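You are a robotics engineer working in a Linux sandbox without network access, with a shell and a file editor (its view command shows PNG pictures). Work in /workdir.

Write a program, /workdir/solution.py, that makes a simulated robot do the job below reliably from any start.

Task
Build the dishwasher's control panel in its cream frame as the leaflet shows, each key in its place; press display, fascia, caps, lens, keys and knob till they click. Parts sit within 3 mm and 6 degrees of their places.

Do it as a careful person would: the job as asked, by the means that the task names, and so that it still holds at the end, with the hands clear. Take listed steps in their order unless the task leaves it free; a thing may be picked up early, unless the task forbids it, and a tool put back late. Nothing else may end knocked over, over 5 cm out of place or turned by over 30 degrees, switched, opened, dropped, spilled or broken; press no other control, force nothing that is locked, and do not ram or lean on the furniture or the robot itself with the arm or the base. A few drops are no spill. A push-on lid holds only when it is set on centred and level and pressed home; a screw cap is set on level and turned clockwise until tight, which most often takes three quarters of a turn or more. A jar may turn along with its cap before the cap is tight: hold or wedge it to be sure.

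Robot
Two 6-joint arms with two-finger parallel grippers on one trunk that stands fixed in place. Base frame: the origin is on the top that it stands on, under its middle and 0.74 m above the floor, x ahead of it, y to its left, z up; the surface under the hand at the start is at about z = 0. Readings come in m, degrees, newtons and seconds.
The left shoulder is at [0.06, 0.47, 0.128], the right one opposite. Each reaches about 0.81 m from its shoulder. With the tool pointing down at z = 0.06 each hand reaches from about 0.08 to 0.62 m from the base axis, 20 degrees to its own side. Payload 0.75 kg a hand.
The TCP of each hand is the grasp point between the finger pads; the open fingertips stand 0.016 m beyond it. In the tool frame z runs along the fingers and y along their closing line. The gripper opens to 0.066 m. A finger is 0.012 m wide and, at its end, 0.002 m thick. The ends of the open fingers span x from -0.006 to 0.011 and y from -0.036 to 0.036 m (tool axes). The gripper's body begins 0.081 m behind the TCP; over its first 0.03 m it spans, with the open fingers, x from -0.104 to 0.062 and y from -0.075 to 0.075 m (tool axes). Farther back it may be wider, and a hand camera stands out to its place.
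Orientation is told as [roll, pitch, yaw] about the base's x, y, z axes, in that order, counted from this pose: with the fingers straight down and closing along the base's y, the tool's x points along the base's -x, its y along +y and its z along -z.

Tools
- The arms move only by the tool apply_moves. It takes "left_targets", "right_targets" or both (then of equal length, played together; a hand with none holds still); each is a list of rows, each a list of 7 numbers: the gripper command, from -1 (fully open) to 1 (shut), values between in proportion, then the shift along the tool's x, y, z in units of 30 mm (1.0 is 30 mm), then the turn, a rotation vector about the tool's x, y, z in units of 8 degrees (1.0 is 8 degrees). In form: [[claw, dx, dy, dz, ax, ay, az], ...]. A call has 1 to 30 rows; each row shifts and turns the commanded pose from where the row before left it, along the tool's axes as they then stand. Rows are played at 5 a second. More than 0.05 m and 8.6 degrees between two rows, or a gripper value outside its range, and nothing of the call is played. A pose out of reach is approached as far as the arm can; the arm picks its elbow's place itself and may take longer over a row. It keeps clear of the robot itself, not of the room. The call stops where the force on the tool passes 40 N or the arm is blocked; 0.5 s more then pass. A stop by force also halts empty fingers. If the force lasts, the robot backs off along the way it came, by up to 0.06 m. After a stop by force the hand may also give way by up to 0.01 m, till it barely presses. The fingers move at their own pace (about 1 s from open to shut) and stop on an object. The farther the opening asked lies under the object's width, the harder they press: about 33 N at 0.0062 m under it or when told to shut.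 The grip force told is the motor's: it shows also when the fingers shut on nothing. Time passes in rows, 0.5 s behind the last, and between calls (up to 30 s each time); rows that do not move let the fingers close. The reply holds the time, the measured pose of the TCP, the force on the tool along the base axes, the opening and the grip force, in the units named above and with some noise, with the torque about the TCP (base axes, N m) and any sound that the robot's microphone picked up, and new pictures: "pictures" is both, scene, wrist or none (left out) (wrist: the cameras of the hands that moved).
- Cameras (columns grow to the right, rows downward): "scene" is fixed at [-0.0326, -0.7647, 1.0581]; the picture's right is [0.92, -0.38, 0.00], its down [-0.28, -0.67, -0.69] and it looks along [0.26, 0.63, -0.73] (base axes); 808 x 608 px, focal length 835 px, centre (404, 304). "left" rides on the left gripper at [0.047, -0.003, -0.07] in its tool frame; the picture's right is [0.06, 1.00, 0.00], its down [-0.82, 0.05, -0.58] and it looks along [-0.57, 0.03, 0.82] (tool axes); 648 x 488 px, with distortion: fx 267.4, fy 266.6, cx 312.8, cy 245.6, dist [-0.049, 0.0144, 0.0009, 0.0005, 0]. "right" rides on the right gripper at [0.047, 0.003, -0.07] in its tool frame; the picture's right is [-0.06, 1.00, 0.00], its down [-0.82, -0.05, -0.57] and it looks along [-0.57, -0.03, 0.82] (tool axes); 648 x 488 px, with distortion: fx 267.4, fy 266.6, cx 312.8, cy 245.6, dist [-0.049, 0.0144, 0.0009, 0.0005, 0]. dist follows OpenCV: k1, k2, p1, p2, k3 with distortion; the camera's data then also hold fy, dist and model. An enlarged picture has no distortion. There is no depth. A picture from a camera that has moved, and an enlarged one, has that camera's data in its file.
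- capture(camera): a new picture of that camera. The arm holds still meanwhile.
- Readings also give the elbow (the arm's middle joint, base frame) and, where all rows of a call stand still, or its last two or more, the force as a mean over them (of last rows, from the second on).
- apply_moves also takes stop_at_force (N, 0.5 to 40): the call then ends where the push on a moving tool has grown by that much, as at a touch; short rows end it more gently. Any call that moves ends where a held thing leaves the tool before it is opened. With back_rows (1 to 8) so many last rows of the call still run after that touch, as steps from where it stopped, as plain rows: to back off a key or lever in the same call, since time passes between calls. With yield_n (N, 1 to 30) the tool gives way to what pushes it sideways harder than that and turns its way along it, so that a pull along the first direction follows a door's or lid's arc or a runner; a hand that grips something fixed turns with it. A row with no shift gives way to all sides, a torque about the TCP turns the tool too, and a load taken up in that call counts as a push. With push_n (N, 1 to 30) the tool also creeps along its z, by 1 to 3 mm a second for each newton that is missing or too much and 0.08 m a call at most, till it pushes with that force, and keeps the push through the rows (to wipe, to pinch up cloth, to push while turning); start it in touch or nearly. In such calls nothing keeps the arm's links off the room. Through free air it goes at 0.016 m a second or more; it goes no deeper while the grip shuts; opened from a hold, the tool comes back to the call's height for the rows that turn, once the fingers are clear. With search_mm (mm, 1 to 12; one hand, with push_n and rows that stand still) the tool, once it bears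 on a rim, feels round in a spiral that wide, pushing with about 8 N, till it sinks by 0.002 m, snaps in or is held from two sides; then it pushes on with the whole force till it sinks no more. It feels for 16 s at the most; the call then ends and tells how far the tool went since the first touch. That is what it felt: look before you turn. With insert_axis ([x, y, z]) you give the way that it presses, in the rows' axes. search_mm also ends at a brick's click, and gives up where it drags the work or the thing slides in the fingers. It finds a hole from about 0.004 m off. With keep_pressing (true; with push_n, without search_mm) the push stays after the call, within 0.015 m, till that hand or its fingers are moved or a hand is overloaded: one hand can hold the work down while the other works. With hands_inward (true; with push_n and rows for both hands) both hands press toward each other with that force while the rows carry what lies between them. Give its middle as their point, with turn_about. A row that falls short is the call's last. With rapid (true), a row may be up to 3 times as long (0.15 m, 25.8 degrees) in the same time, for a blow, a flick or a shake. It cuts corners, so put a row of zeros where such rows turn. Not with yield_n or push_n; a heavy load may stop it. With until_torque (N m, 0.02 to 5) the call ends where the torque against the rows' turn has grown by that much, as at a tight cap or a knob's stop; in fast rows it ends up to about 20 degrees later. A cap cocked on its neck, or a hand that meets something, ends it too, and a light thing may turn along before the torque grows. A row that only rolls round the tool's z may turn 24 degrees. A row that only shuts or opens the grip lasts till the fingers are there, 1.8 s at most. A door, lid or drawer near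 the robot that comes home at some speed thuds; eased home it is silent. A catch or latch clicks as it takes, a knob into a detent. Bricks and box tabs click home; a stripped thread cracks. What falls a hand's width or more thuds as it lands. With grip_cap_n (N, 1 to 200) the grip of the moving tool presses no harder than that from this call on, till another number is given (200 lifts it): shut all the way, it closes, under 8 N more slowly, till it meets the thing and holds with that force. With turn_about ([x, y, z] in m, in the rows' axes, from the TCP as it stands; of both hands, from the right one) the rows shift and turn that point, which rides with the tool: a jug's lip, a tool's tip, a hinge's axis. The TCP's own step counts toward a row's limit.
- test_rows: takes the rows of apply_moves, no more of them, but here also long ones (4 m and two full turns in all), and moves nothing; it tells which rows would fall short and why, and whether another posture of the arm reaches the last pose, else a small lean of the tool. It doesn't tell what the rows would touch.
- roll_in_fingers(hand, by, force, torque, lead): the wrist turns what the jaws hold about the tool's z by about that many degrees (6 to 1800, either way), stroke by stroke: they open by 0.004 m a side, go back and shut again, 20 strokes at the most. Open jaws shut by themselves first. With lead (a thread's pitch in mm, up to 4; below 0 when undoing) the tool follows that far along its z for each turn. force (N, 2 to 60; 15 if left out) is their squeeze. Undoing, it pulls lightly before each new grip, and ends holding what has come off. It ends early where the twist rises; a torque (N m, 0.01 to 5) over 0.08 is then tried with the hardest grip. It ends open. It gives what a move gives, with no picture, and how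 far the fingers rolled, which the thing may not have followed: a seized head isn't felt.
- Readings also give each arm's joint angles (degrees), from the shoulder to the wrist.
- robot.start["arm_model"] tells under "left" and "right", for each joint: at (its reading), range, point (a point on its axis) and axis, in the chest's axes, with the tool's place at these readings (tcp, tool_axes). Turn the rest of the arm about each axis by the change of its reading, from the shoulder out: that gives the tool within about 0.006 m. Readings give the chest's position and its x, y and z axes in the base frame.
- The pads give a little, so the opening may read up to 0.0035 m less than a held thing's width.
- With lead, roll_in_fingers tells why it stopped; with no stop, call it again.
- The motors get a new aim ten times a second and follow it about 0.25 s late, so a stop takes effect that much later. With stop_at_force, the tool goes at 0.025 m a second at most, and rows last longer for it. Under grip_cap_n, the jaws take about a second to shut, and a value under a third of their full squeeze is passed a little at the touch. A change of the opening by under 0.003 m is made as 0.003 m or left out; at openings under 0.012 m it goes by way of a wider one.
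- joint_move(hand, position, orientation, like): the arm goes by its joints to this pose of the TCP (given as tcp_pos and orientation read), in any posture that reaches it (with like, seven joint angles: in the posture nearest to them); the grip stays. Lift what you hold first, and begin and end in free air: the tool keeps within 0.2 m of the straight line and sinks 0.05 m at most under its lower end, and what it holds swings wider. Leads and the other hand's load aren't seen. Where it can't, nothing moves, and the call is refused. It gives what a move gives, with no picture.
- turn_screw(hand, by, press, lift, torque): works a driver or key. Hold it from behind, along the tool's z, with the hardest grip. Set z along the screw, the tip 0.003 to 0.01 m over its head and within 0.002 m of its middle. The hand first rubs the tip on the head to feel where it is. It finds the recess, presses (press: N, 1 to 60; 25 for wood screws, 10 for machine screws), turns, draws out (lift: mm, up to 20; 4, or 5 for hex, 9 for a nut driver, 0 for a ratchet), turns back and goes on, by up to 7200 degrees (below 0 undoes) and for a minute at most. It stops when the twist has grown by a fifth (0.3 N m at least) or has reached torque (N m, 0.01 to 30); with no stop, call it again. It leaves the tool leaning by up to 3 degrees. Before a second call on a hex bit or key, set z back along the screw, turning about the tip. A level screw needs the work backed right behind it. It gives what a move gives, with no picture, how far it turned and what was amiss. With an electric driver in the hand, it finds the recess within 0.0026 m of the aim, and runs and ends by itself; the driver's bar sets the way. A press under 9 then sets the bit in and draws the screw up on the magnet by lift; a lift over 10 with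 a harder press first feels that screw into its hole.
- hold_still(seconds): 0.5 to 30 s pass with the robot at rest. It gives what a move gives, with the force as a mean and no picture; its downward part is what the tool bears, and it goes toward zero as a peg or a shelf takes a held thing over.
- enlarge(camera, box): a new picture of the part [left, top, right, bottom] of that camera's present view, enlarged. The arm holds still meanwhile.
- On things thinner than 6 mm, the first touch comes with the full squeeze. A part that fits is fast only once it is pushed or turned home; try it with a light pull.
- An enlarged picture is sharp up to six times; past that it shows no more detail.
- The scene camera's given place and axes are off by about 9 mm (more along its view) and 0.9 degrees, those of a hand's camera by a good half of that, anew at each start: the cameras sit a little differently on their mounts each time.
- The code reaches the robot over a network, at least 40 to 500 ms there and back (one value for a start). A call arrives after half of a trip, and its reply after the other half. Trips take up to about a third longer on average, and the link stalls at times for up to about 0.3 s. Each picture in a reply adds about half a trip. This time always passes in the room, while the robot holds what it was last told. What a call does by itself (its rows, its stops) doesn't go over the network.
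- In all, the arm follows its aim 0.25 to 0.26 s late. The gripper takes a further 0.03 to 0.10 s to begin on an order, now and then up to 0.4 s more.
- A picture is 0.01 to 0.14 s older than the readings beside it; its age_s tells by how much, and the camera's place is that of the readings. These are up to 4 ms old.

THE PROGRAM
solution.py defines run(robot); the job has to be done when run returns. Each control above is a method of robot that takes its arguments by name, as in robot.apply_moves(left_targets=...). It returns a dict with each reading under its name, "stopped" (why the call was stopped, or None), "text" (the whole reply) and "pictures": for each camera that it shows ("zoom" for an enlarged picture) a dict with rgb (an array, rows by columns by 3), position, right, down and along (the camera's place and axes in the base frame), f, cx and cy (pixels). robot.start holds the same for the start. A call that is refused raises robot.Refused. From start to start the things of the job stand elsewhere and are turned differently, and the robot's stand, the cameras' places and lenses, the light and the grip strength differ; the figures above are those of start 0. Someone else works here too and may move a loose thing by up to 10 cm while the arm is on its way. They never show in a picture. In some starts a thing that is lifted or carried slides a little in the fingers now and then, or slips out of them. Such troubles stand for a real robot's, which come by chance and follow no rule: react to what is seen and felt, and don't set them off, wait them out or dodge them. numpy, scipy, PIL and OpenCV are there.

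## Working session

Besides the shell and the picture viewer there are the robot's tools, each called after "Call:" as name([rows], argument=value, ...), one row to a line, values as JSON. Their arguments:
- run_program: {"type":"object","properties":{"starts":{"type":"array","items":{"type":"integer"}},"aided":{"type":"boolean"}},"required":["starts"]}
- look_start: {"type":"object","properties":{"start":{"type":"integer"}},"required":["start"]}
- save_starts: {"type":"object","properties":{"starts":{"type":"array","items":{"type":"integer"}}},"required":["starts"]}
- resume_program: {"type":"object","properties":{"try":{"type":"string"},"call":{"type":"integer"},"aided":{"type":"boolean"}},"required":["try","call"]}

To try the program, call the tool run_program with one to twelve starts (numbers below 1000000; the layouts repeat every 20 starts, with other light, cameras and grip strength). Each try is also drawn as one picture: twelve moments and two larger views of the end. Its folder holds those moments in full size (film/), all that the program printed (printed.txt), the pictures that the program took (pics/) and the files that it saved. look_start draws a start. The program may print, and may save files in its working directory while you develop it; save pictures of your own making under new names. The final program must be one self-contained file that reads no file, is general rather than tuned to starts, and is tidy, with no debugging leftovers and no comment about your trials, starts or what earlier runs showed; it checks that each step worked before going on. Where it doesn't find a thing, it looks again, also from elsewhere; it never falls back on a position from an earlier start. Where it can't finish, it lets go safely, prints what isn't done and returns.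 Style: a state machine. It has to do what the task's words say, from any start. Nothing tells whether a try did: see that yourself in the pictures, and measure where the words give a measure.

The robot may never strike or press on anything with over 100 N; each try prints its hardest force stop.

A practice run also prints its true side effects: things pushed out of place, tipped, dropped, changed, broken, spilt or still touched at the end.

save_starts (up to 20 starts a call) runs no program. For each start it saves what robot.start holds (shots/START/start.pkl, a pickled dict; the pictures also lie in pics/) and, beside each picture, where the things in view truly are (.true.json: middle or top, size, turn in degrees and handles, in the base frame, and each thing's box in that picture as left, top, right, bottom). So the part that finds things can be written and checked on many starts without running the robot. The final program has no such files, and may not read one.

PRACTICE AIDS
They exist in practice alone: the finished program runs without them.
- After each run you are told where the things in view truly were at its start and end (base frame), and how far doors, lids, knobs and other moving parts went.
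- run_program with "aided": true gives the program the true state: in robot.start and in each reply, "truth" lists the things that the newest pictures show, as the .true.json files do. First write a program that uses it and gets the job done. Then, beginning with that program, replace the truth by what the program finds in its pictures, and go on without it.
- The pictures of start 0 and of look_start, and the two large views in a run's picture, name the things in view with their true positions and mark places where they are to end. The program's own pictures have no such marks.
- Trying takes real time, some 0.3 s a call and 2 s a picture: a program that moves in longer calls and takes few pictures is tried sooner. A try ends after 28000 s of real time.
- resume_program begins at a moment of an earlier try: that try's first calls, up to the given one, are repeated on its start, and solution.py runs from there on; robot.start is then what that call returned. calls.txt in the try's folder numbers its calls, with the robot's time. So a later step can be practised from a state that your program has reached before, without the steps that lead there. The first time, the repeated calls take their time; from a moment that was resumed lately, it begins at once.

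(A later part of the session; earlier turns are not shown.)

```bash
cd /workdir && wc -l src/*.py && cat src/a_head.py src/b_vision.py
```

```text
   80 src/a_head.py
  277 src/b_vision.py
  161 src/c_models.py
   44 src/d_chain.py
  232 src/e_arm.py
   77 src/f_calibration.py
   85 src/g_finding.py
  417 src/h_job.py
 1373 total
"""Builds the dishwasher's control panel in its frame, in the leaflet's order."""
import copy
import itertools
import math
import re
from dataclasses import dataclass

import cv2
import numpy as np
from scipy.optimize import least_squares
from scipy.spatial import cKDTree
from scipy.spatial.transform import Rotation

# ---------------------------------------------------------------- geometry
# Lengths are in millimetres, poses are 4 x 4 matrices.


def rigid(rotation=None, shift=(0, 0, 0)):
    pose = np.eye(4)
    if rotation is not None:
        pose[:3, :3] = rotation
    pose[:3, 3] = shift
    return pose


def shifted(x=0.0, y=0.0, z=0.0):
    return rigid(None, (x, y, z))


def turned(axis, degrees):
    return rigid(Rotation.from_euler(axis, degrees, degrees=True).as_matrix())


def planar(x, y, z, yaw):
    return shifted(x, y, z) @ turned('z', yaw)


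def inverse(pose):
    return rigid(pose[:3, :3].T, -pose[:3, :3].T @ pose[:3, 3])


def carry(pose, points):
    return np.asarray(points, float) @ pose[:3, :3].T + pose[:3, 3]


def pose_of(twist):
    """The pose for a shift (mm) and a rotation vector (degrees)."""
    return rigid(Rotation.from_rotvec(twist[3:], degrees=True).as_matrix(), twist[:3])


def twist_of(pose):
    return np.r_[pose[:3, 3], Rotation.from_matrix(pose[:3, :3]).as_rotvec(degrees=True)]


def grid_of(spans, steps):
    """All poses whose six twist values lie within the spans, a step apart."""
    ticks = [np.arange(-(span // step), span // step + 1) * step for span, step in zip(spans, steps)]
    twists = np.array(list(itertools.product(*ticks)), float)
    poses = np.tile(np.eye(4), (len(twists), 1, 1))
    poses[:, :3, :3] = Rotation.from_rotvec(twists[:, 3:], degrees=True).as_matrix()
    poses[:, :3, 3] = twists[:, :3]
    return poses


def yaw_of(pose):
    return math.degrees(math.atan2(pose[1, 0] - pose[0, 1], pose[0, 0] + pose[1, 1]))


def tilt_of(pose):
    return math.degrees(math.acos(np.clip(pose[2, 2], -1, 1)))


def wrap(angle, period=360.0):
    return (angle + period / 2) % period - period / 2


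def unit(vectors):
    vectors = np.asarray(vectors, float)
    return vectors / np.maximum(np.linalg.norm(vectors, axis=-1, keepdims=True), 1e-12)


# ---------------------------------------------------------------- edge models


class Shape:
    """A rigid thing as points along its edges, and the solids that may hide them."""

    def __init__(self, spacing=1.5):
        self.spacing = spacing
        self.rows = np.zeros((0, 14))   # point, tangent, rounding, two face normals, edge number
        self.boxes, self.drums = [], []

    def _add(self, points, tangents, rounding=0.0, faces=((0, 0, 0), (0, 0, 0))):
        count = len(points)
        number = self.rows[-1, 13] + 1 if len(self.rows) else 0
        columns = [points, tangents, [rounding], faces[0], faces[1], [number]]
        rows = np.hstack([np.broadcast_to(c, (count, np.shape(c)[-1])) for c in columns])
        self.rows = np.vstack([self.rows, rows])

    def line(self, a, b, rounding=0.0, faces=((0, 0, 0), (0, 0, 0))):
        a, b = np.array(a, float), np.array(b, float)
        length = np.linalg.norm(b - a)
        count = max(1, int(length / self.spacing - 0.637))
        steps = (np.arange(count) + 1.0) / (count + 1)
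        self._add(a + steps[:, None] * (b - a), (b - a) / length, rounding, faces)

    def rectangle(self, x, y, length, width, z):
        corners = [(x + i * length / 2, y + j * width / 2, z)
                   for i, j in ((-1, -1), (1, -1), (1, 1), (-1, 1))]
        for k in range(4):
            self.line(corners[k - 1], corners[k])

    def circle(self, x, y, radius, z):
        count = max(8, int(2 * math.pi * radius / self.spacing + 0.137))
        angle = np.arange(count) * 2 * math.pi / count
        cos, sin, zero = np.cos(angle), np.sin(angle), np.zeros(count)
        self._add(np.c_[x + radius * cos, y + radius * sin, zero + z], np.c_[-sin, cos, zero])

    def solid(self, x, y, length, width, bottom, top):
        self.boxes.append([[x - length / 2, y - width / 2, bottom], [x + length / 2, y + width / 2, top]])

    def drum(self, x, y, radius, bottom, top):
        self.drums.append([x, y, radius, bottom, top])

    def block(self, x, y, length, width, bottom, top, rounding=0.0):
        """A box with its twelve edges; rounded edges count only where they form the outline."""
        middle = np.array([x, y, (bottom + top) / 2])
        half = np.array([length, width, top - bottom]) / 2 - rounding
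        self.boxes.append([middle - half - 0.6 * rounding, middle + half + 0.6 * rounding])
        axes = np.eye(3)
        for k in range(3):
            for i, j in ((-1, -1), (1, -1), (1, 1), (-1, 1)):
                faces = (i * axes[k - 1], j * axes[k - 2])
                centre = middle + (faces[0] + faces[1]) * half
                self.line(centre - axes[k] * half, centre + axes[k] * half, rounding, faces)

    def include(self, other, pose=np.eye(4), edges=True):
        """Takes in another shape that lies square to this one."""
        if edges:
            rows = other.rows.copy()
            rows[:, :3] = carry(pose, rows[:, :3])
            for k in (3, 7, 10):
                rows[:, k:k + 3] = rows[:, k:k + 3] @ pose[:3, :3].T
            rows[:, 13] += self.rows[-1, 13] + 1 if len(self.rows) else 0
            self.rows = np.vstack([self.rows, rows])
        self.boxes += [np.sort(carry(pose, box), axis=0) for box in other.boxes]
        for x, y, radius, bottom, top in other.drums:
            foot = carry(pose, (x, y, bottom))
            self.drum(foot[0], foot[1], radius, foot[2], foot[2] + top - bottom)
        return self

    def hides(self, points, eye, margin=-0.06):
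        """Which points a solid, grown by the margin, hides from the eye."""
        ray = eye - points
        ray[np.abs(ray) < 1e-9] = 1e-9
        hidden = np.zeros(len(points), bool)
        if self.boxes:
            boxes = np.array(self.boxes)
            low = (boxes[None, :, 0] - margin - points[:, None]) / ray[:, None]
            high = (boxes[None, :, 1] + margin - points[:, None]) / ray[:, None]
            enter = np.maximum(np.minimum(low, high).max(2), 0)
            leave = np.minimum(np.maximum(low, high).min(2), 1)
            hidden |= (enter < leave).any(1)
        for x, y, radius, bottom, top in self.drums:
            span = np.sort((np.array([bottom - margin, top + margin]) - points[:, 2:]) / ray[:, 2:], 1)
            enter, leave = np.maximum(span[:, 0], 0), np.minimum(span[:, 1], 1)
            offset = points[:, :2] - (x, y)
            nearest = -(offset * ray[:, :2]).sum(1) / (ray[:, :2] ** 2).sum(1)
            nearest = np.clip(nearest, enter, leave)
            gap = np.linalg.norm(offset + nearest[:, None] * ray[:, :2], axis=1)
            hidden |= (enter < leave) & (gap < radius + margin)
        return hidden

    def outline(self, eye):
        """All edge points as the eye would see them, and which of them it does see."""
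        points, tangents, rounding = self.rows[:, :3], self.rows[:, 3:6], self.rows[:, 6]
        first, second = self.rows[:, 7:10], self.rows[:, 10:13]
        ray = eye - points
        outward = unit(np.cross(tangents, ray))
        outward *= np.sign((outward * (first + second)).sum(1))[:, None]
        points = points + rounding[:, None] * outward
        seen = (rounding == 0) | ((ray * first).sum(1) * (ray * second).sum(1) < 0)
        return points, seen & ~self.hides(points, eye)


# ---------------------------------------------------------------- pictures


class Picture:
    """One picture as an ideal pinhole view, with the camera's pose as the robot reads it."""

    def __init__(self, data):
        axes = np.array([data['right'], data['down'], data['along']], float).T
        self.pose = rigid(Rotation.from_matrix(axes).as_matrix(), 1000 * np.array(data['position']))
        self.focal = float(data['f'])
        self.centre = np.array([data['cx'], data['cy']], float) - 0.5
        rgb = np.ascontiguousarray(data['rgb'])
        if 'dist' in data:
            lens = np.array([[self.focal, 0, self.centre[0]], [0, data['fy'], self.centre[1]], [0, 0, 1]])
            ideal = lens.copy()
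            ideal[1, 1] = self.focal
            rgb = cv2.undistort(rgb, lens, np.array(data['dist'], float), None, ideal)
        self.rgb = cv2.GaussianBlur(rgb.astype(np.float32), (0, 0), 0.6)
        self.size = np.array(rgb.shape[1::-1])
        self.free = np.ones(rgb.shape[:2], np.uint8)    # 0 where the fingers are in the way

    def seen_from(self, pose):
        other = copy.copy(self)
        other.pose = pose
        return other

    def blank(self, outline):
        """Marks a polygon, given in the camera's axes, as being in the way."""
        corners = np.round(self.project(outline)).astype(np.int32)
        cv2.fillPoly(self.free, [corners], 0)
        cv2.polylines(self.free, [corners], True, 0, 5 + int(self.focal / 90))

    def grain(self, blur):
        """The direction of the edges, as doubled angles that count by their clearness."""
        across, down = (cv2.Sobel(self.rgb, cv2.CV_32F, *order) / 8 for order in ((1, 0), (0, 1)))
        terms = [(across * across).sum(2), (down * down).sum(2), (across * down).sum(2)]
        xx, yy, xy = np.array(terms) / (terms[0] + terms[1] + 16)
        return cv2.GaussianBlur(np.dstack([xx - yy, 2 * xy]) * self.free[..., None], (0, 0), blur)

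    def reaches(self, doubt):
        """Shrinking search widths (pixels) for edges that may be some millimetres off at the fingertips."""
        return [max(3, round(share * doubt * self.focal / 100)) for share in (1, 0.5, 0.25, 0.12)]

    def project(self, points):
        """Pixels of points that are given in the camera's axes."""
        return self.centre + self.focal * points[..., :2] / np.maximum(points[..., 2:], 1.0)

    def shows(self, pixels, border=4):
        inside = ((pixels >= border) & (pixels <= self.size - 1 - border)).all(-1)
        index = np.clip(np.round(pixels), 0, self.size - 1).astype(int)
        return inside & (self.free[index[..., 1], index[..., 0]] > 0)

    def colours(self, pixels):
        pixels = np.asarray(pixels, np.float32)
        return cv2.remap(self.rgb, pixels, None, cv2.INTER_LINEAR, borderMode=cv2.BORDER_REPLICATE)

    def contrast(self, pixels, normals, reach):
        """The colour gradient across each edge point, from -reach to reach pixels."""
        across = np.arange(-reach - 2, reach + 3)[None, :, None] * normals[:, None]
        along = normals[:, None, ::-1] * (1, -1)
        profile = sum(self.colours(pixels[:, None] + across + k * along) for k in (-3, -1.5, 0, 1.5, 3)) / 5
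        return np.linalg.norm(profile[:, 2:] - profile[:, :-2], axis=2) / 2


class Trace:
    """The visible edge points of a shape in one picture, and the picture's edges near them."""

    def __init__(self, picture, shape, pose, reach, blockers=()):
        self.picture = picture
        view = inverse(picture.pose) @ pose
        eye = inverse(view)[:3, 3]
        points, seen = shape.outline(eye)
        ahead = carry(view, points)
        pixels = picture.project(ahead)
        seen &= (ahead[:, 2] > 20) & picture.shows(pixels)
        for other, other_pose in blockers:
            into = inverse(other_pose) @ pose
            seen[seen] = ~other.hides(carry(into, points[seen]), carry(into, eye), 0.7)
        along = picture.project(carry(view, points + 0.1 * shape.rows[:, 3:6])) - pixels
        seen &= np.linalg.norm(along, axis=1) > 0.025 * picture.focal / np.maximum(ahead[:, 2], 1)
        normals = unit(along)[:, ::-1] * (1, -1)
        index = np.flatnonzero(seen)
        index = index[~self._crowded(pixels[index], normals[index], shape.rows[index, 13])]
        self.points, self.edges = points[index], shape.rows[index, 13]
        self.pixels, self.normals = pixels[index], normals[index]
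        self.offsets = self.strengths = np.zeros((len(index), 1))
        if len(index):
            self._search(reach)

    @staticmethod
    def _crowded(pixels, normals, edges):
        """Points whose edge runs too close to another one to be told from it."""
        crowded = np.zeros(len(pixels), bool)
        if len(pixels) > 1:
            a, b = cKDTree(pixels).query_pairs(7.0, output_type='ndarray').T
            parallel = np.abs((normals[a] * normals[b]).sum(1)) > 0.9
            close = np.abs(((pixels[a] - pixels[b]) * normals[a]).sum(1)) < 2.2
            clash = parallel & close & (edges[a] != edges[b])
            crowded[a[clash]] = crowded[b[clash]] = True
        return crowded

    def _search(self, reach):
        gradient = self.picture.contrast(self.pixels, self.normals, reach)
        left, middle, right = gradient[:, :-2], gradient[:, 1:-1], gradient[:, 2:]
        peak = (middle >= left) & (middle > right) & (middle > 1.5)
        self.strengths = np.where(peak, middle, 0)
        bend = np.minimum(left - 2 * middle + right, -1e-6)
        self.offsets = np.arange(-reach, reach + 1) + np.clip(0.5 * (left - right) / bend, -0.5, 0.5)

    def misses(self, pose, spread):
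        """Each point's distance (pixels) from its likeliest picture edge, its weight and its slopes."""
        view = inverse(self.picture.pose) @ pose
        ahead = carry(view, self.points)
        moved = ((self.picture.project(ahead) - self.pixels) * self.normals).sum(1)
        gaps = moved[:, None] - self.offsets
        merit = np.sqrt(self.strengths) * np.exp(-0.5 * np.minimum((gaps / (1.5 * spread)) ** 2, 50))
        rows, best = np.arange(len(gaps)), merit.argmax(1)
        miss, strength = gaps[rows, best], self.strengths[rows, best]
        weight = np.minimum(strength / 6, 1) * np.maximum(1 - (miss / (3 * spread)) ** 2, 0) ** 2
        push = np.c_[self.normals, -(self.normals * ahead[:, :2]).sum(1) / ahead[:, 2]]
        push = (push * self.picture.focal / ahead[:, 2:]) @ view[:3, :3]
        return miss, weight, np.c_[push, np.radians(np.cross(self.points, push))]

    def evidence(self, pose, spread):
        """The normal equations for the pose, allowing that each edge as a whole is a little off."""
        miss, weight, slopes = self.misses(pose, spread)
        terms, weight = np.c_[slopes, miss], weight / max(spread, 1.5) ** 2
        on_edge = (self.edges == np.unique(self.edges)[:, None]) * weight
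        sums, totals = on_edge @ terms, on_edge.sum(1)
        bias = 0.25 ** 2 + 0.08 ** 2 * (on_edge @ np.square(slopes[:, :3]).sum(1)) / np.maximum(totals, 1e-9)
        return (terms.T * weight) @ terms - (sums.T / (1 / bias + totals)) @ sums

    def hits(self, pose):
        """Which points lie on an edge of the picture."""
        tolerance = max(1.0, self.picture.focal / 500)
        miss, weight, _ = self.misses(pose, 0.6 * tolerance)
        return (weight > 0.1) & (np.abs(miss) < tolerance)


def best_pose(picture, shape, guess, candidates, blur, blockers=()):
    """Of many poses near a guess, the one whose edges lie best on the picture's."""
    trace = Trace(picture, shape, guess, 1, blockers)
    if not len(trace.points):
        return guess
    step = max(1, len(trace.points) // 200)
    points, (nx, ny) = trace.points[::step], trace.normals[::step].T
    grain, merits = picture.grain(blur), []
    for views in np.array_split((inverse(picture.pose) @ candidates).astype(np.float32), len(candidates) // 8000 + 1):
        ahead = points.astype(np.float32) @ views[:, :3, :3].transpose(0, 2, 1) + views[:, None, :3, 3]
        met = cv2.remap(grain, picture.project(ahead).astype(np.float32), None, cv2.INTER_NEAREST)
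        merits.append(met[..., 0] @ (nx * nx - ny * ny) + met[..., 1] @ (2 * nx * ny))
    return candidates[np.argmax(np.concatenate(merits))]


class Fit:
    """Lays a shape's edges on those of the pictures, held near a guess by its uncertainty."""

    def __init__(self, pictures, shape, guess, doubt, reaches=(8, 4, 3), blockers=(), start=None):
        self.pose = guess if start is None else start
        prior = np.diag(1 / np.square(doubt)) if np.ndim(doubt) == 1 else np.linalg.inv(doubt)
        for reach in reaches:
            traces = [Trace(picture, shape, self.pose, reach, blockers) for picture in pictures]
            for spread in np.maximum(reach * np.array([0.5, 0.35, 0.25, 0.18]), 0.6):
                terms = sum(trace.evidence(self.pose, spread) for trace in traces)
                information = terms[:6, :6] + prior
                pull = terms[:6, 6] + prior @ twist_of(inverse(guess) @ self.pose)
                self.pose = self.pose @ pose_of(-np.linalg.solve(information, pull))
        self.covariance = np.linalg.inv(information)
        self.change = twist_of(inverse(guess) @ self.pose)
        self.strain = math.sqrt(self.change @ prior @ self.change)
        hits = np.concatenate([trace.hits(self.pose) for trace in traces])
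        self.count, self.share = len(hits), float(hits.sum() / max(len(hits), 1))
```

```bash
cd /workdir && cat src/c_models.py src/d_chain.py
```

```text
# ---------------------------------------------------------------- the kit's parts
# Each part's origin is the middle of its foot; x runs along the panel, toward the knob.

KEY_PLACES = (-119, -88, -62, -36, 70)
KEY_ROW = -9
PINS = ((-129, -17), (58, -17))
SHAFT = 110
FASCIA_TOP = 15.7


def frame_shape():
    shape = Shape(2.0)
    shape.solid(0, 0, 320, 58, 0, 3)
    for i in (-1, 1):
        for x, half in ((160, 29), (157.1, 26), (143.5, 26), (137.7, 26)):
            shape.line((i * x, -half, 22), (i * x, half, 22))
        shape.solid(i * 158.55, 0, 2.9, 58, 0, 22)
        shape.solid(i * 140.6, 0, 5.8, 52, 0, 22)
        for rib in (35, 115):
            shape.solid(i * rib, 0, 4, 52, 0, 8)
            for side in (-2, 2):
                shape.line((i * rib + side, -26, 8), (i * rib + side, 26, 8))
        for j in (-1, 1):
            shape.solid(i * 89.15, j * 27.55, 141.7, 2.9, 0, 22)
            for a, b, y in ((18.3, 160, 29), (18.3, 137.7, 26.1), (143.5, 157.1, 26.1)):
                shape.line((i * a, j * y, 22), (i * b, j * y, 22))
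            for y in (29, 26.1):
                shape.line((i * 18.3, j * y, 3), (i * 18.3, j * y, 22))
            shape.line((i * 18.3, j * 29, 22), (i * 18.3, j * 26.1, 22))
        shape.line((-18.3, i * 29, 3), (18.3, i * 29, 3))
        shape.line((-125, i * 29, 0), (125, i * 29, 0))
    return shape


def board_shape():
    shape, top = Shape(), 1.5
    shape.block(0, 0, 270, 46, 0, top)
    for x, y in PINS:
        shape.circle(x, y, 2.5, top)
    for x, y, length, width in ((-75, 13, 97.1, 10.1), (18, 2, 57.1, 23.1)):
        shape.rectangle(x, y, length, width, top + 4)
        shape.rectangle(x, y, length + 4, width + 4, top + 4)
        for i in (-1, 1):
            shape.solid(x + i * (length / 2 + 1), y, 2, width + 4, top, top + 4)
            shape.solid(x, y + i * (width / 2 + 1), length + 4, 2, top, top + 4)
    pieces = [(x, KEY_ROW, 8, 8, 4.3) for x in KEY_PLACES] + [(SHAFT, 0, 13.7, 13.7, 7.5)]
    for x, y, length, width, height in pieces:
        shape.rectangle(x, y, length, width, top + height)
        shape.solid(x, y, length, width, top, top + height)
    posts = [(x, KEY_ROW, 1.8, 10) for x in KEY_PLACES] + [(SHAFT, 0, 3, 38.5), (88, 12, 4, 9), (90, -13, 3, 7)]
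    for x, y, radius, height in posts:
        shape.drum(x, y, radius, top, top + height)
    return shape


def fascia_shape():
    """The plate is solid but for the window, through which the display shows."""
    shape, top = Shape(), FASCIA_TOP
    shape.block(0, 0, 279, 58, top - 7, top)
    shape.boxes.clear()
    for low, length, width in ((top - 9, 56, 22), (top - 7, 67, 31)):
        high = top - 7 if low < top - 7 else top
        for a, b in ((-139.5, 18 - length / 2), (18 + length / 2, 139.5)):
            shape.solid((a + b) / 2, 0, b - a, 58, low, high)
        for a, b in ((-29, 2 - width / 2), (2 + width / 2, 29)):
            shape.solid(0, (a + b) / 2, 279, b - a, low, high)
        shape.rectangle(18, 2, length, width, high)
    for x in KEY_PLACES:
        shape.rectangle(x, KEY_ROW, 21, 15, top)
    for x in (-115, -88.4, -61.6, -35):
        shape.circle(x, 13, 1.95, top + 0.4)
    shape.circle(SHAFT, 0, 15.8, top + 4.5)
    shape.circle(SHAFT, 0, 4.85, top + 4.5)
    shape.drum(SHAFT, 0, 15.8, top, top + 4.5)
    return shape


def block_shape(length, width, bottom, top, rounding=0.0):
    shape = Shape(1.0)
    shape.block(0, 0, length, width, bottom, top, rounding)
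    return shape


def guide_shape():
    shape = block_shape(96, 9, 0, 8)
    for x in (-40, -13.3, 13.3, 40):
        shape.drum(x, 0, 2.5, 8, 12)
    return shape


def key_shape():
    shape = block_shape(20, 14, 1.0, 14, 1.5)
    shape.solid(0, 0, 20, 14, 1.5, 7)
    return shape


def ring_shape():
    shape = Shape(1.0)
    shape.circle(0, 0, 23, 6.4)
    shape.circle(0, 0, 16.6, 6.4)
    return shape


def knob_shape():
    shape = Shape(1.0)
    shape.circle(0, 0, 16.8, 18)
    shape.drum(0, 0, 17.5, 0, 17)
    return shape


@dataclass(frozen=True, eq=False)
class Kind:
    name: str
    shape: Shape
    face: tuple             # length, width and height of what shows from above
    colour: str
    tips: float = 0.0       # the fingertips' height over its foot when it is held
    entry: float = 0.0      # how far over its seat it first meets something
    period: float = 180.0   # the turn after which it is the same again; 0 if it is round
    rest: float = 0.0       # its foot's height over the mat where it is laid out
    bore: float = 0.0       # the width of the hole in its face
    press: tuple = None     # where on its face to press till it clicks, and a first force for that


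FRAME = Kind('frame', frame_shape(), (320, 58, 22), 'light')
BOARD = Kind('circuit board', board_shape(), (270, 46, 1.5), 'green', -3.0, 6.0, period=360, rest=8)
GUIDE = Kind('light guide', guide_shape(), (96, 9, 8), 'light', 3.5, 4.0)
DISPLAY = Kind('display', block_shape(56, 22, 1.0, 11.2), (56, 22, 11.2), 'dim', 5.5, 4.0, press=(0, 0, 16))
FASCIA = Kind('fascia', fascia_shape(), (279, 58, FASCIA_TOP), 'grey', 8.0, 6.0, period=360, press=(-25, 4, 24))
CAP = Kind('end cap', block_shape(20, 58, 8, 17, 1.2), (20, 58, 17), 'grey', 9.5, 7.0, press=(0, 0, 16))
LENS = Kind('lens', block_shape(66, 30, 0, 9), (66, 30, 9), 'amber', 4.5, 7.0, press=(0, 0, 16))
POWER_KEY, OPTION_KEY, START_KEY = (
    Kind(name, key_shape(), (20, 14, 14), colour, 8.0, 7.0, press=(0, 0, 10))
    for name, colour in (('power key', 'red'), ('option key', 'light'), ('start key', 'green')))
RING = Kind('dial ring', ring_shape(), (46, 46, 6.4), 'grey', 1.5, 4.5, period=0, bore=33)
KNOB = Kind('knob', knob_shape(), (36, 36, 18), 'grey', 8.0, 11.0, period=0, press=(0, 0, 14))


def finger_corners(opening, side):
    """A finger's outline in the hand's camera, from the middle of the tips, far edge first."""
    y = opening / 2 - 0.1
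    corners = [(-16, y + 3.06, -30), (-5.1, y, 0), (5.1, y, 0), (5.1, y + 1.2, 0), (9.4, y + 12.1, -23)]
    return np.array(corners) * (1, side, 1)


def finger_shape(opening):
    shape = Shape(1.0)
    for side in (-1, 1):
        corners = finger_corners(opening, side)
        for k in (0, 1, 3):
            shape.line(corners[k], corners[k + 1])
    return shape


def finger_shadow(opening, side):
    """A polygon that covers a whole finger as the hand's camera sees it."""
    corners = finger_corners(opening, side)
    root, out = corners[1] + 3 * (corners[0] - corners[1]), (0, 300 * side, 0)
    return np.vstack([root, corners[1:], corners[-1] + out, root + out])


# ---------------------------------------------------------------- kinematics

JOINTS = [0, 1, 3, 4, 5, 6]     # the listed joints that move
DOWN = turned('y', 180)         # the tool with its fingers straight down


class Chain:
    """The six joints of an arm; angles are in degrees."""

    def __init__(self, model, chest):
        self.home = np.array(model['at'])[JOINTS]
        self.limits = np.array(model['range'])[JOINTS]
        self.points = carry(chest, 1000 * np.array(model['point'])[JOINTS])
        self.axes = unit(np.array(model['axis'])[JOINTS]) @ chest[:3, :3].T
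        axes = Rotation.from_matrix(np.array(model['tool_axes']).T).as_matrix()
        self.tool = chest @ rigid(axes, 1000 * np.array(model['tcp']))

    def pose_and_slopes(self, angles):
        """The tool's pose, and its shift and turn for each degree of each joint."""
        turns = Rotation.from_rotvec(self.axes * (angles - self.home)[:, None], degrees=True).as_matrix()
        pose, axes, points = np.eye(4), [], []
        for turn, axis, point in zip(turns, self.axes, self.points):
            axes.append(pose[:3, :3] @ axis)
            points.append(carry(pose, point))
            pose = pose @ rigid(turn, point - turn @ point)
        pose = pose @ self.tool
        return pose, np.c_[np.radians(np.cross(axes, pose[:3, 3] - points)), axes].T

    def pose(self, angles):
        return self.pose_and_slopes(angles)[0]

    def solve(self, goal, angles):
        """The angles for a pose, found from nearby ones; None where the arm falls short."""
        angles = np.array(angles, float)
        for _ in range(40):
            pose, slopes = self.pose_and_slopes(angles)
            turn = twist_of(goal @ inverse(pose))[3:]
            step = np.linalg.lstsq(slopes, np.r_[goal[:3, 3] - pose[:3, 3], turn], rcond=1e-5)[0]
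            angles += step * min(1, 20 / max(np.abs(step).max(), 1e-9))
            if np.abs(step).max() < 1e-3:
                return angles if np.abs(goal - pose).max() < 0.1 else None
        return None
```

```bash
cd /workdir && cat src/e_arm.py src/f_calibration.py
```

```text
# ---------------------------------------------------------------- an arm

TIPS = shifted(3.6, 0, 16.0)    # the middle of the fingertips, from the TCP
WIDE_OPEN = 66.0
ROW_UNITS = np.array([30, 30, 30, 8, 8, 8])
STIFFNESS = np.array([80, 270, 250, 55, 90, 30])    # of the joints, in N m a radian


class Trouble(Exception):
    """A step has not worked."""


def claw_for(opening):
    return float(np.clip(1 - 2 * opening / WIDE_OPEN, -1, 1))


class Arm:
    """An arm with its camera. Its poses are those of the fingertips, with the readings' errors taken out."""

    def __init__(self, robot, side):
        self.robot, self.side = robot, side
        start = robot.start
        chest = rigid(np.array(start['chest axes']).T, 1000 * np.array(start['chest position']))
        self.chain = Chain(start['arm_model'][side], chest)
        self.angles = self.chain.home
        self._read(start)
        self.aim = self.told        # the commanded pose, less the arm's droop
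        self.claw = -1.0
        self.friction = np.array([0.08, 0.62, 0.3, 0.08, 0.06, 0.05])    # how far each joint trails its aim
        self.heading = np.zeros(6)  # which way each joint went last
        self.clicked = False
        data = start['pictures'][side]
        self.lens = data['f'], np.array([data['cx'], data['cy']]), np.array(data['rgb'].shape[1::-1])
        self.shoulder = self.chain.points[1]
        self.told_mount = inverse(self.told) @ Picture(start['pictures'][side]).pose
        self.set_errors(np.zeros(15))

    def set_errors(self, errors):
        """Takes the errors of the arm's foot (4 values), its joints (5) and the camera's mount (6)."""
        self.errors = errors
        self.foot = planar(*errors[:4])
        self.offsets = np.r_[0, errors[4:9]]
        self.mount = inverse(TIPS) @ self.told_mount @ pose_of(errors[9:])

    def pose_at(self, angles):
        return self.foot @ self.chain.pose(angles + self.offsets) @ TIPS

    @property
    def pose(self):
        return self.pose_at(self.angles)

    def angles_for(self, pose, near=None):
        """The joint readings that put the fingertips at a pose; None where it is out of reach."""
        goal = inverse(self.foot) @ pose @ inverse(TIPS)
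        if near is None:
            near = self.chain.home.copy()
            home, slopes = self.chain.pose_and_slopes(near)
            near[5] += yaw_of(inverse(home) @ goal) * (slopes[3:, 5] @ home[:3, 2])
        angles = self.chain.solve(goal, near)
        if angles is None:
            return None
        angles = angles - self.offsets
        angles[5] = wrap(angles[5])
        low, high = self.chain.limits.T
        return angles if ((angles > low + 2) & (angles < high - 2)).all() else None

    def reaches(self, pose, bend=40):
        """Whether a pose can be had with the elbow still well bent."""
        angles = self.angles_for(pose)
        return angles is not None and angles[2] > bend

    def drawn_in(self, pose):
        """A pose to look from, moved toward the shoulder till it is within reach."""
        for _ in range(40):
            if self.reaches(pose):
                break
            pose = shifted(*10 * unit((self.shoulder - pose[:3, 3])[:2])) @ pose
        return pose

    # ---- calls

    def _read(self, reply):
        turn = Rotation.from_euler('xyz', reply[self.side + '_orientation'], degrees=True).as_matrix()
        self.told = rigid(turn, 1000 * np.array(reply[self.side + '_tcp_pos'])) @ DOWN
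        listed = np.array(reply[self.side + '_joint angles'])[JOINTS]
        angles = self.chain.solve(self.told, listed)
        self.angles = listed if angles is None else angles
        self.opening = 1000 * reply[self.side + '_opening']
        self.force = np.array(reply[self.side + '_force'])
        self.stopped = reply['stopped']

    def _call(self, control, **arguments):
        try:
            reply = getattr(self.robot, control)(**arguments)
        except self.robot.Refused as refusal:
            self.aim = self.told
            raise Trouble(f'a call was refused ({refusal})') from None
        self.clicked |= bool(re.search('heard:.*(snap|click)', reply['text']))
        return reply

    def play(self, aims):
        """Commands the TCP through poses; tells whether it was stopped on the way."""
        rows = []
        for aim in aims:
            twist = twist_of(inverse(self.aim) @ aim)
            count = int(max(np.linalg.norm(twist[:3]) / 49, np.linalg.norm(twist[3:]) / 8.5)) + 1
            part = pose_of(twist / count)
            for step in [part] * (count - 1) + [inverse(np.linalg.matrix_power(part, count - 1)) @ pose_of(twist)]:
                rows.append([self.claw] + (twist_of(step) / ROW_UNITS).tolist())
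            self.aim = aim
        for first in range(0, len(rows), 30):
            self._read(self._call('apply_moves', **{self.side + '_targets': rows[first:first + 30]}))
            if self.stopped:
                self.aim = self.told
                return True
        return False

    # ---- moves

    def _way(self, start, angles, goal, pace):
        """Joint angles along a straight way."""
        end = self.angles_for(goal)
        if end is None:
            raise Trouble(f'the {self.side} hand cannot reach {np.round(goal[:3, 3])}')
        shift = goal[:3, 3] - start[:3, 3]
        swing = np.linalg.norm(self.chain.pose_and_slopes(angles)[1][3:] @ (end - angles))
        count = int(max(np.linalg.norm(shift) / pace, swing / 7.5)) + 1
        way = []
        for share in np.arange(1, count) / count:
            near = angles + share * (end - angles)
            between = self.angles_for(rigid(self.pose_at(near)[:3, :3], start[:3, 3] + share * shift), near)
            way.append(near if between is None else between)
        return way + [end]

    def _led(self, way):
        """Aims that lead each joint along a way by its friction, and leave them slack at the end."""
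        aims, self.heading = [], np.zeros(6)
        for before, angles in zip(way, way[1:] + way[-1:]):
            self.heading = np.where(np.abs(angles - before) > 0.03, np.sign(angles - before), self.heading)
            aims.append(angles + self.heading * self.friction)
        return aims + way[-1:]

    def _bend(self, angles):
        """How far each joint's aim must lie beyond it for the fingertips to push down with a newton."""
        pose, slopes = self.chain.pose_and_slopes(angles)
        rise = slopes[2] + np.cross(np.radians(slopes[3:].T), (pose @ TIPS - pose)[:3, 3])[:, 2]
        return -np.degrees(np.degrees(rise) / 1000 / STIFFNESS)

    def move(self, *goals, pace=40.0, touching=False):
        """Goes straight from pose to pose. In free air, it then notes how far the arm droops."""
        start, way = self.pose, [self.angles]
        for goal in goals:
            way += self._way(start, way[-1], goal, pace)
            way.append(way[-1])
            start = goal
        if self.play([self.chain.pose(angles) for angles in self._led(way)]):
            raise Trouble(self.stopped.split(';')[0])
        if not touching and np.linalg.norm(self.told[:3, 3] - self.aim[:3, 3]) < 25:
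            self.aim = self.told

    def settle(self, goal, across=0.6, turn=0.3, height=1.5, tries=6):
        """Repeats a small move in free air till the readings are close; learns the friction meanwhile."""
        borne, angles = self.force[2], self.angles_for(goal)
        for _ in range(tries):
            miss = twist_of(inverse(rigid(None, goal[:3, 3])) @ self.pose @ inverse(rigid(goal[:3, :3])))
            close = np.hypot(*miss[:2]) < across and abs(miss[2]) < height and abs(miss[5]) < turn
            if close or self.force[2] > borne + 8:
                break
            before = self.heading
            self.move(goal)
            overshoot = (self.angles - angles) * self.heading * (before * self.heading < 0)
            self.friction = np.maximum(self.friction - np.clip(0.05 * overshoot, -0.02, 0.02), 0)

    def push(self, pose, forces):
        """Bears straight down at a pose with one force after the other; tells whether it was stopped."""
        angles = self.angles_for(pose, self.angles)
        if angles is None:
            raise Trouble(f'the {self.side} hand cannot reach the place to press')
        return self.play([self.chain.pose(angles + force * self._bend(angles)) for force in forces])

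    def rub(self, pose, radius, force):
        """Bears down lightly and circles round a pose, wider and then narrower again."""
        turns = np.linspace(0, 1, 25)[1:]
        circle = radius * np.minimum(2.5 * turns, 1) * np.minimum(6 - 6 * turns, 1) * np.exp(6j * np.pi * turns)
        way = [self.angles_for(shifted(c.real, c.imag) @ pose, self.angles) for c in circle]
        way = [self.angles] + [angles for angles in way if angles is not None]
        if self.play([self.chain.pose(angles + force * self._bend(self.angles)) for angles in self._led(way)]):
            raise Trouble(self.stopped.split(';')[0])

    def grip(self, opening):
        """Stops pushing on anything, and sets the fingers."""
        if np.abs(self.told - self.aim).max() > 0.5:
            self.play([self.told])
        self.claw = claw_for(opening)
        self.play([self.aim] * 2)

    # ---- pictures

    def placed(self, data):
        picture = Picture(data)
        picture.pose = self.pose @ self.mount
        view = inverse(self.mount)
        for side in (-1, 1):
            picture.blank(clip_ahead(carry(view, finger_shadow(self.opening, side))))
        return picture

    def capture(self):
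        return self.placed(self._call('capture', camera=self.side)['pictures'][self.side])

    def enlarge(self, points):
        """An enlarged picture of the region round some points."""
        focal, centre, size = self.lens
        ahead = carry(inverse(self.pose @ self.mount), points)
        pixels = centre + focal * ahead[:, :2] / np.maximum(ahead[:, 2:], 10)
        low, high = np.clip([pixels.min(0), pixels.max(0)], 0, size)
        half = size / 2 * np.clip(((high - low) / size).max(), 0.25, 1)
        middle = np.clip((low + high) / 2, half, size - half)
        box = np.r_[middle - half, middle + half].astype(int).tolist()
        return self.placed(self._call('enlarge', camera=self.side, box=box)['pictures']['zoom'])


def clip_ahead(polygon, near=5.0):
    """The part of a polygon that lies in front of the camera."""
    kept = []
    for a, b in zip(np.roll(polygon, 1, 0), polygon):
        if (a[2] > near) != (b[2] > near):
            kept.append(a + (b - a) * (near - a[2]) / (b[2] - a[2]))
        if b[2] > near:
            kept.append(b)
    return np.array(kept)


# ---------------------------------------------------------------- calibration

ERROR_SIZES = np.array([25, 25, 4, 4] + [2.5] * 5 + [6] * 3 + [1] * 3)


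def whitener(covariance):
    return np.linalg.inv(np.linalg.cholesky(covariance))


def fit_frame(picture, guess):
    """Finds the frame in a picture whose camera may be some centimetres and degrees off; None if it fails."""
    swings = picture.pose @ grid_of((0, 0, 0, 5, 5, 6), (1, 1, 1, 0.5, 0.5, 1)) @ inverse(picture.pose)
    best = None
    for across, along in itertools.product((0, 30, -30), (0, 25, -25, 50, -50, 75, -75)):
        start = guess @ shifted(along, across)
        rough = best_pose(picture, FRAME.shape, start, swings @ start, 2.0)
        for lift in 0, -10, 10:
            fit = Fit([picture], FRAME.shape, rough @ shifted(z=lift), (10, 10, 10, 4, 4, 4), (8, 6, 4, 3))
            if fit.count > 250 and fit.share > (best.share if best else 0.88):
                best = fit
        if best and best.share > 0.92:
            break
    return best


def pins_shown(picture, pose):
    """How orange the picture is where the frame's pins would stand."""
    pixels = picture.project(carry(inverse(picture.pose) @ pose, [(x, y, 12) for x, y in PINS]))
    rgb = picture.colours(pixels[:, None] + np.array(list(itertools.product(range(-2, 3), repeat=2)))) + 8
    return float(((rgb[..., 0] > 2 * rgb[..., 2]).mean(1) * picture.shows(pixels)).sum())


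class Calibration:
    """Finds an arm's errors from views of the frame and of its own fingertips."""

    def __init__(self, arm, frame):
        self.arm, self.frame = arm, frame
        self.views, self.pictures, self.tips = [], [], None
        self.pins = 0.0     # above zero if the frame faces the way it was taken to

    def add(self, picture):
        """Takes in a picture from the present pose; tells whether the frame was found in it."""
        arm = self.arm
        self._measure_tips(picture)
        fit = fit_frame(picture, self.frame)
        if fit is None:
            return False
        self.pins += pins_shown(picture, fit.pose) - pins_shown(picture, fit.pose @ turned('z', 180))
        floor = np.diag(np.square([0.4, 0.4, 0.4, 0.15, 0.1, 0.1]))
        self.views.append((arm.angles, inverse(picture.pose) @ fit.pose, whitener(fit.covariance + floor)))
        arm.set_errors(least_squares(self._misses, arm.errors, loss='soft_l1', f_scale=2, x_scale=ERROR_SIZES).x)
        return True

    def _measure_tips(self, picture):
        if self.tips is not None and len(self.pictures) >= 4:
            return
        self.pictures.append(picture.seen_from(np.eye(4)))
        self.pictures[-1].free = np.ones_like(picture.free)
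        shape, told = finger_shape(WIDE_OPEN), inverse(self.arm.told_mount) @ TIPS
        rough = best_pose(self.pictures[-1], shape, told, told @ grid_of((12, 12, 12, 0, 0, 0), [1.2] * 6), 1.5)
        fit = Fit(self.pictures, shape, told, (8, 8, 8, 1, 1, 1), (5, 3, 3), start=rough)
        if fit.share > 0.6:
            self.tips = fit.pose, whitener(fit.covariance + np.diag(np.square([0.3, 0.2, 0.3, 1, 1, 0.1])))
        else:
            self.pictures.pop()

    def _misses(self, errors):
        arm = self.arm
        arm.set_errors(errors)
        misses = [errors / ERROR_SIZES]
        for angles, seen, weights in self.views:
            misses.append(weights @ twist_of(inverse(arm.pose_at(angles) @ arm.mount @ seen) @ self.frame))
        if self.tips is not None:
            misses.append(self.tips[1] @ twist_of(inverse(arm.mount @ self.tips[0])))
        return np.concatenate(misses)
```

```bash
cd /workdir && cat src/g_finding.py
```

```text
# ---------------------------------------------------------------- finding things on the blue mat

MAT_HEIGHT = 22.0
CELL = 2.0      # of the view from above


def mat_colour(picture):
    rgb = picture.rgb[picture.free > 0][::7] + 1
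    blue = (rgb[:, 2] > 1.15 * rgb[:, 0]) & (rgb[:, 2] > rgb[:, 1]) & (rgb[:, 2] > 60)
    return np.median(rgb[blue], axis=0) if blue.sum() > 100 else np.array([110.0, 140.0, 165.0])


def colour_classes(rgb, mat):
    """Sorts colours by how they differ from the mat's, which takes out the light and the camera's cast."""
    ratio = np.log((rgb + 8) / (mat + 8))
    red, green, light = ratio[..., 0] - ratio[..., 2], ratio[..., 1] - ratio[..., 2], ratio.mean(-1)
    classes = {'blue': (red < 0.22) & (green < 0.22),
               'green': (green > red + 0.1) & (green > 0.3),
               'red': red > green + 0.75,
               'amber': (green > 0.55) & (red > green - 0.1) & (red < green + 0.75)}
    classes['grey'] = ~np.any(list(classes.values()), axis=0)
    classes['light'] = classes['grey'] & (light > -0.25)
    classes['dim'] = (classes['grey'] & ~classes['light']) | classes['amber']
    return classes


class TopView:
    """A picture as seen from straight above, for things at one height."""

    def __init__(self, picture, height):
        self.corner = picture.pose[:2, 3] - 420
        ticks = np.arange(0, 840, CELL)
        self.points = np.dstack(np.meshgrid(self.corner[0] + ticks, self.corner[1] + ticks) + (np.full((len(ticks),) * 2, height),))
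        ahead = carry(inverse(picture.pose), self.points)
        pixels = picture.project(ahead)
        self.known = picture.shows(pixels, 8) & (ahead[..., 2] > 20)
        self.classes = colour_classes(picture.colours(pixels), mat_colour(picture))
        blue = cv2.erode((self.classes['blue'] & self.known).astype(np.uint8), np.ones((3, 3)))
        self.on_mat = np.zeros_like(blue)
        if blue.any():
            cv2.fillConvexPoly(self.on_mat, cv2.convexHull(cv2.findNonZero(blue)), 1)

    def share(self, cells, stencil):
        """For each place, the share of the stencil's known cells that are among the given ones."""
        known = cv2.filter2D(self.known.astype(np.float32), -1, stencil, borderType=cv2.BORDER_CONSTANT)
        found = cv2.filter2D((cells & self.known).astype(np.float32), -1, stencil, borderType=cv2.BORDER_CONSTANT)
        return found / np.maximum(known, 1), known / stencil.sum()


def stencil(kind, yaw, margin):
    """The cells of a kind's face, grown by a margin."""
    length, width, _ = kind.face
    half = int((math.hypot(length, width) / 2 + 16) / CELL)
    x, y = np.meshgrid(*[np.arange(-half, half + 1) * CELL] * 2)
    if kind.period == 0:
        radius = np.hypot(x, y)
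        depth = np.minimum(width / 2 - radius, radius - kind.bore / 2 if kind.bore else np.inf)
    else:
        cos, sin = math.cos(math.radians(yaw)), math.sin(math.radians(yaw))
        depth = np.minimum(length / 2 - np.abs(x * cos + y * sin), width / 2 - np.abs(y * cos - x * sin))
    return np.clip((depth + margin) / CELL + 0.5, 0, 1).astype(np.float32)


def sightings(picture, kind, barred=None):
    """Places where a patch of the kind's colour and size lies, the likeliest first, with their merits."""
    view = TopView(picture, MAT_HEIGHT + kind.rest + kind.face[2])
    coloured = view.classes[kind.colour]
    if barred is not None:
        view.known &= ~barred(view.points)
    yaws = np.arange(0, 180, 5 if kind.face[0] > 90 else 10) if kind.period else [0]
    merits = []
    for yaw in yaws:
        inside, seen = view.share(coloured, stencil(kind, yaw, -0.5))
        around, _ = view.share(coloured, stencil(kind, yaw, 8) - stencil(kind, yaw, 2))
        merits.append((inside - around) * np.clip(seen / 0.85, 0, 1) * view.on_mat)
    merit, turn = np.max(merits, axis=0), np.argmax(merits, axis=0)
    found = []
    while merit.max() > 0.35 and len(found) < 4:
        cell = np.unravel_index(merit.argmax(), merit.shape)
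        x, y, _ = view.points[cell]
        found.append((float(merit[cell]), planar(x, y, MAT_HEIGHT + kind.rest, yaws[turn[cell]])))
        merit[np.linalg.norm(view.points[..., :2] - (x, y), axis=2) < 0.4 * max(kind.face[:2]) + 8] = 0
    return found
```

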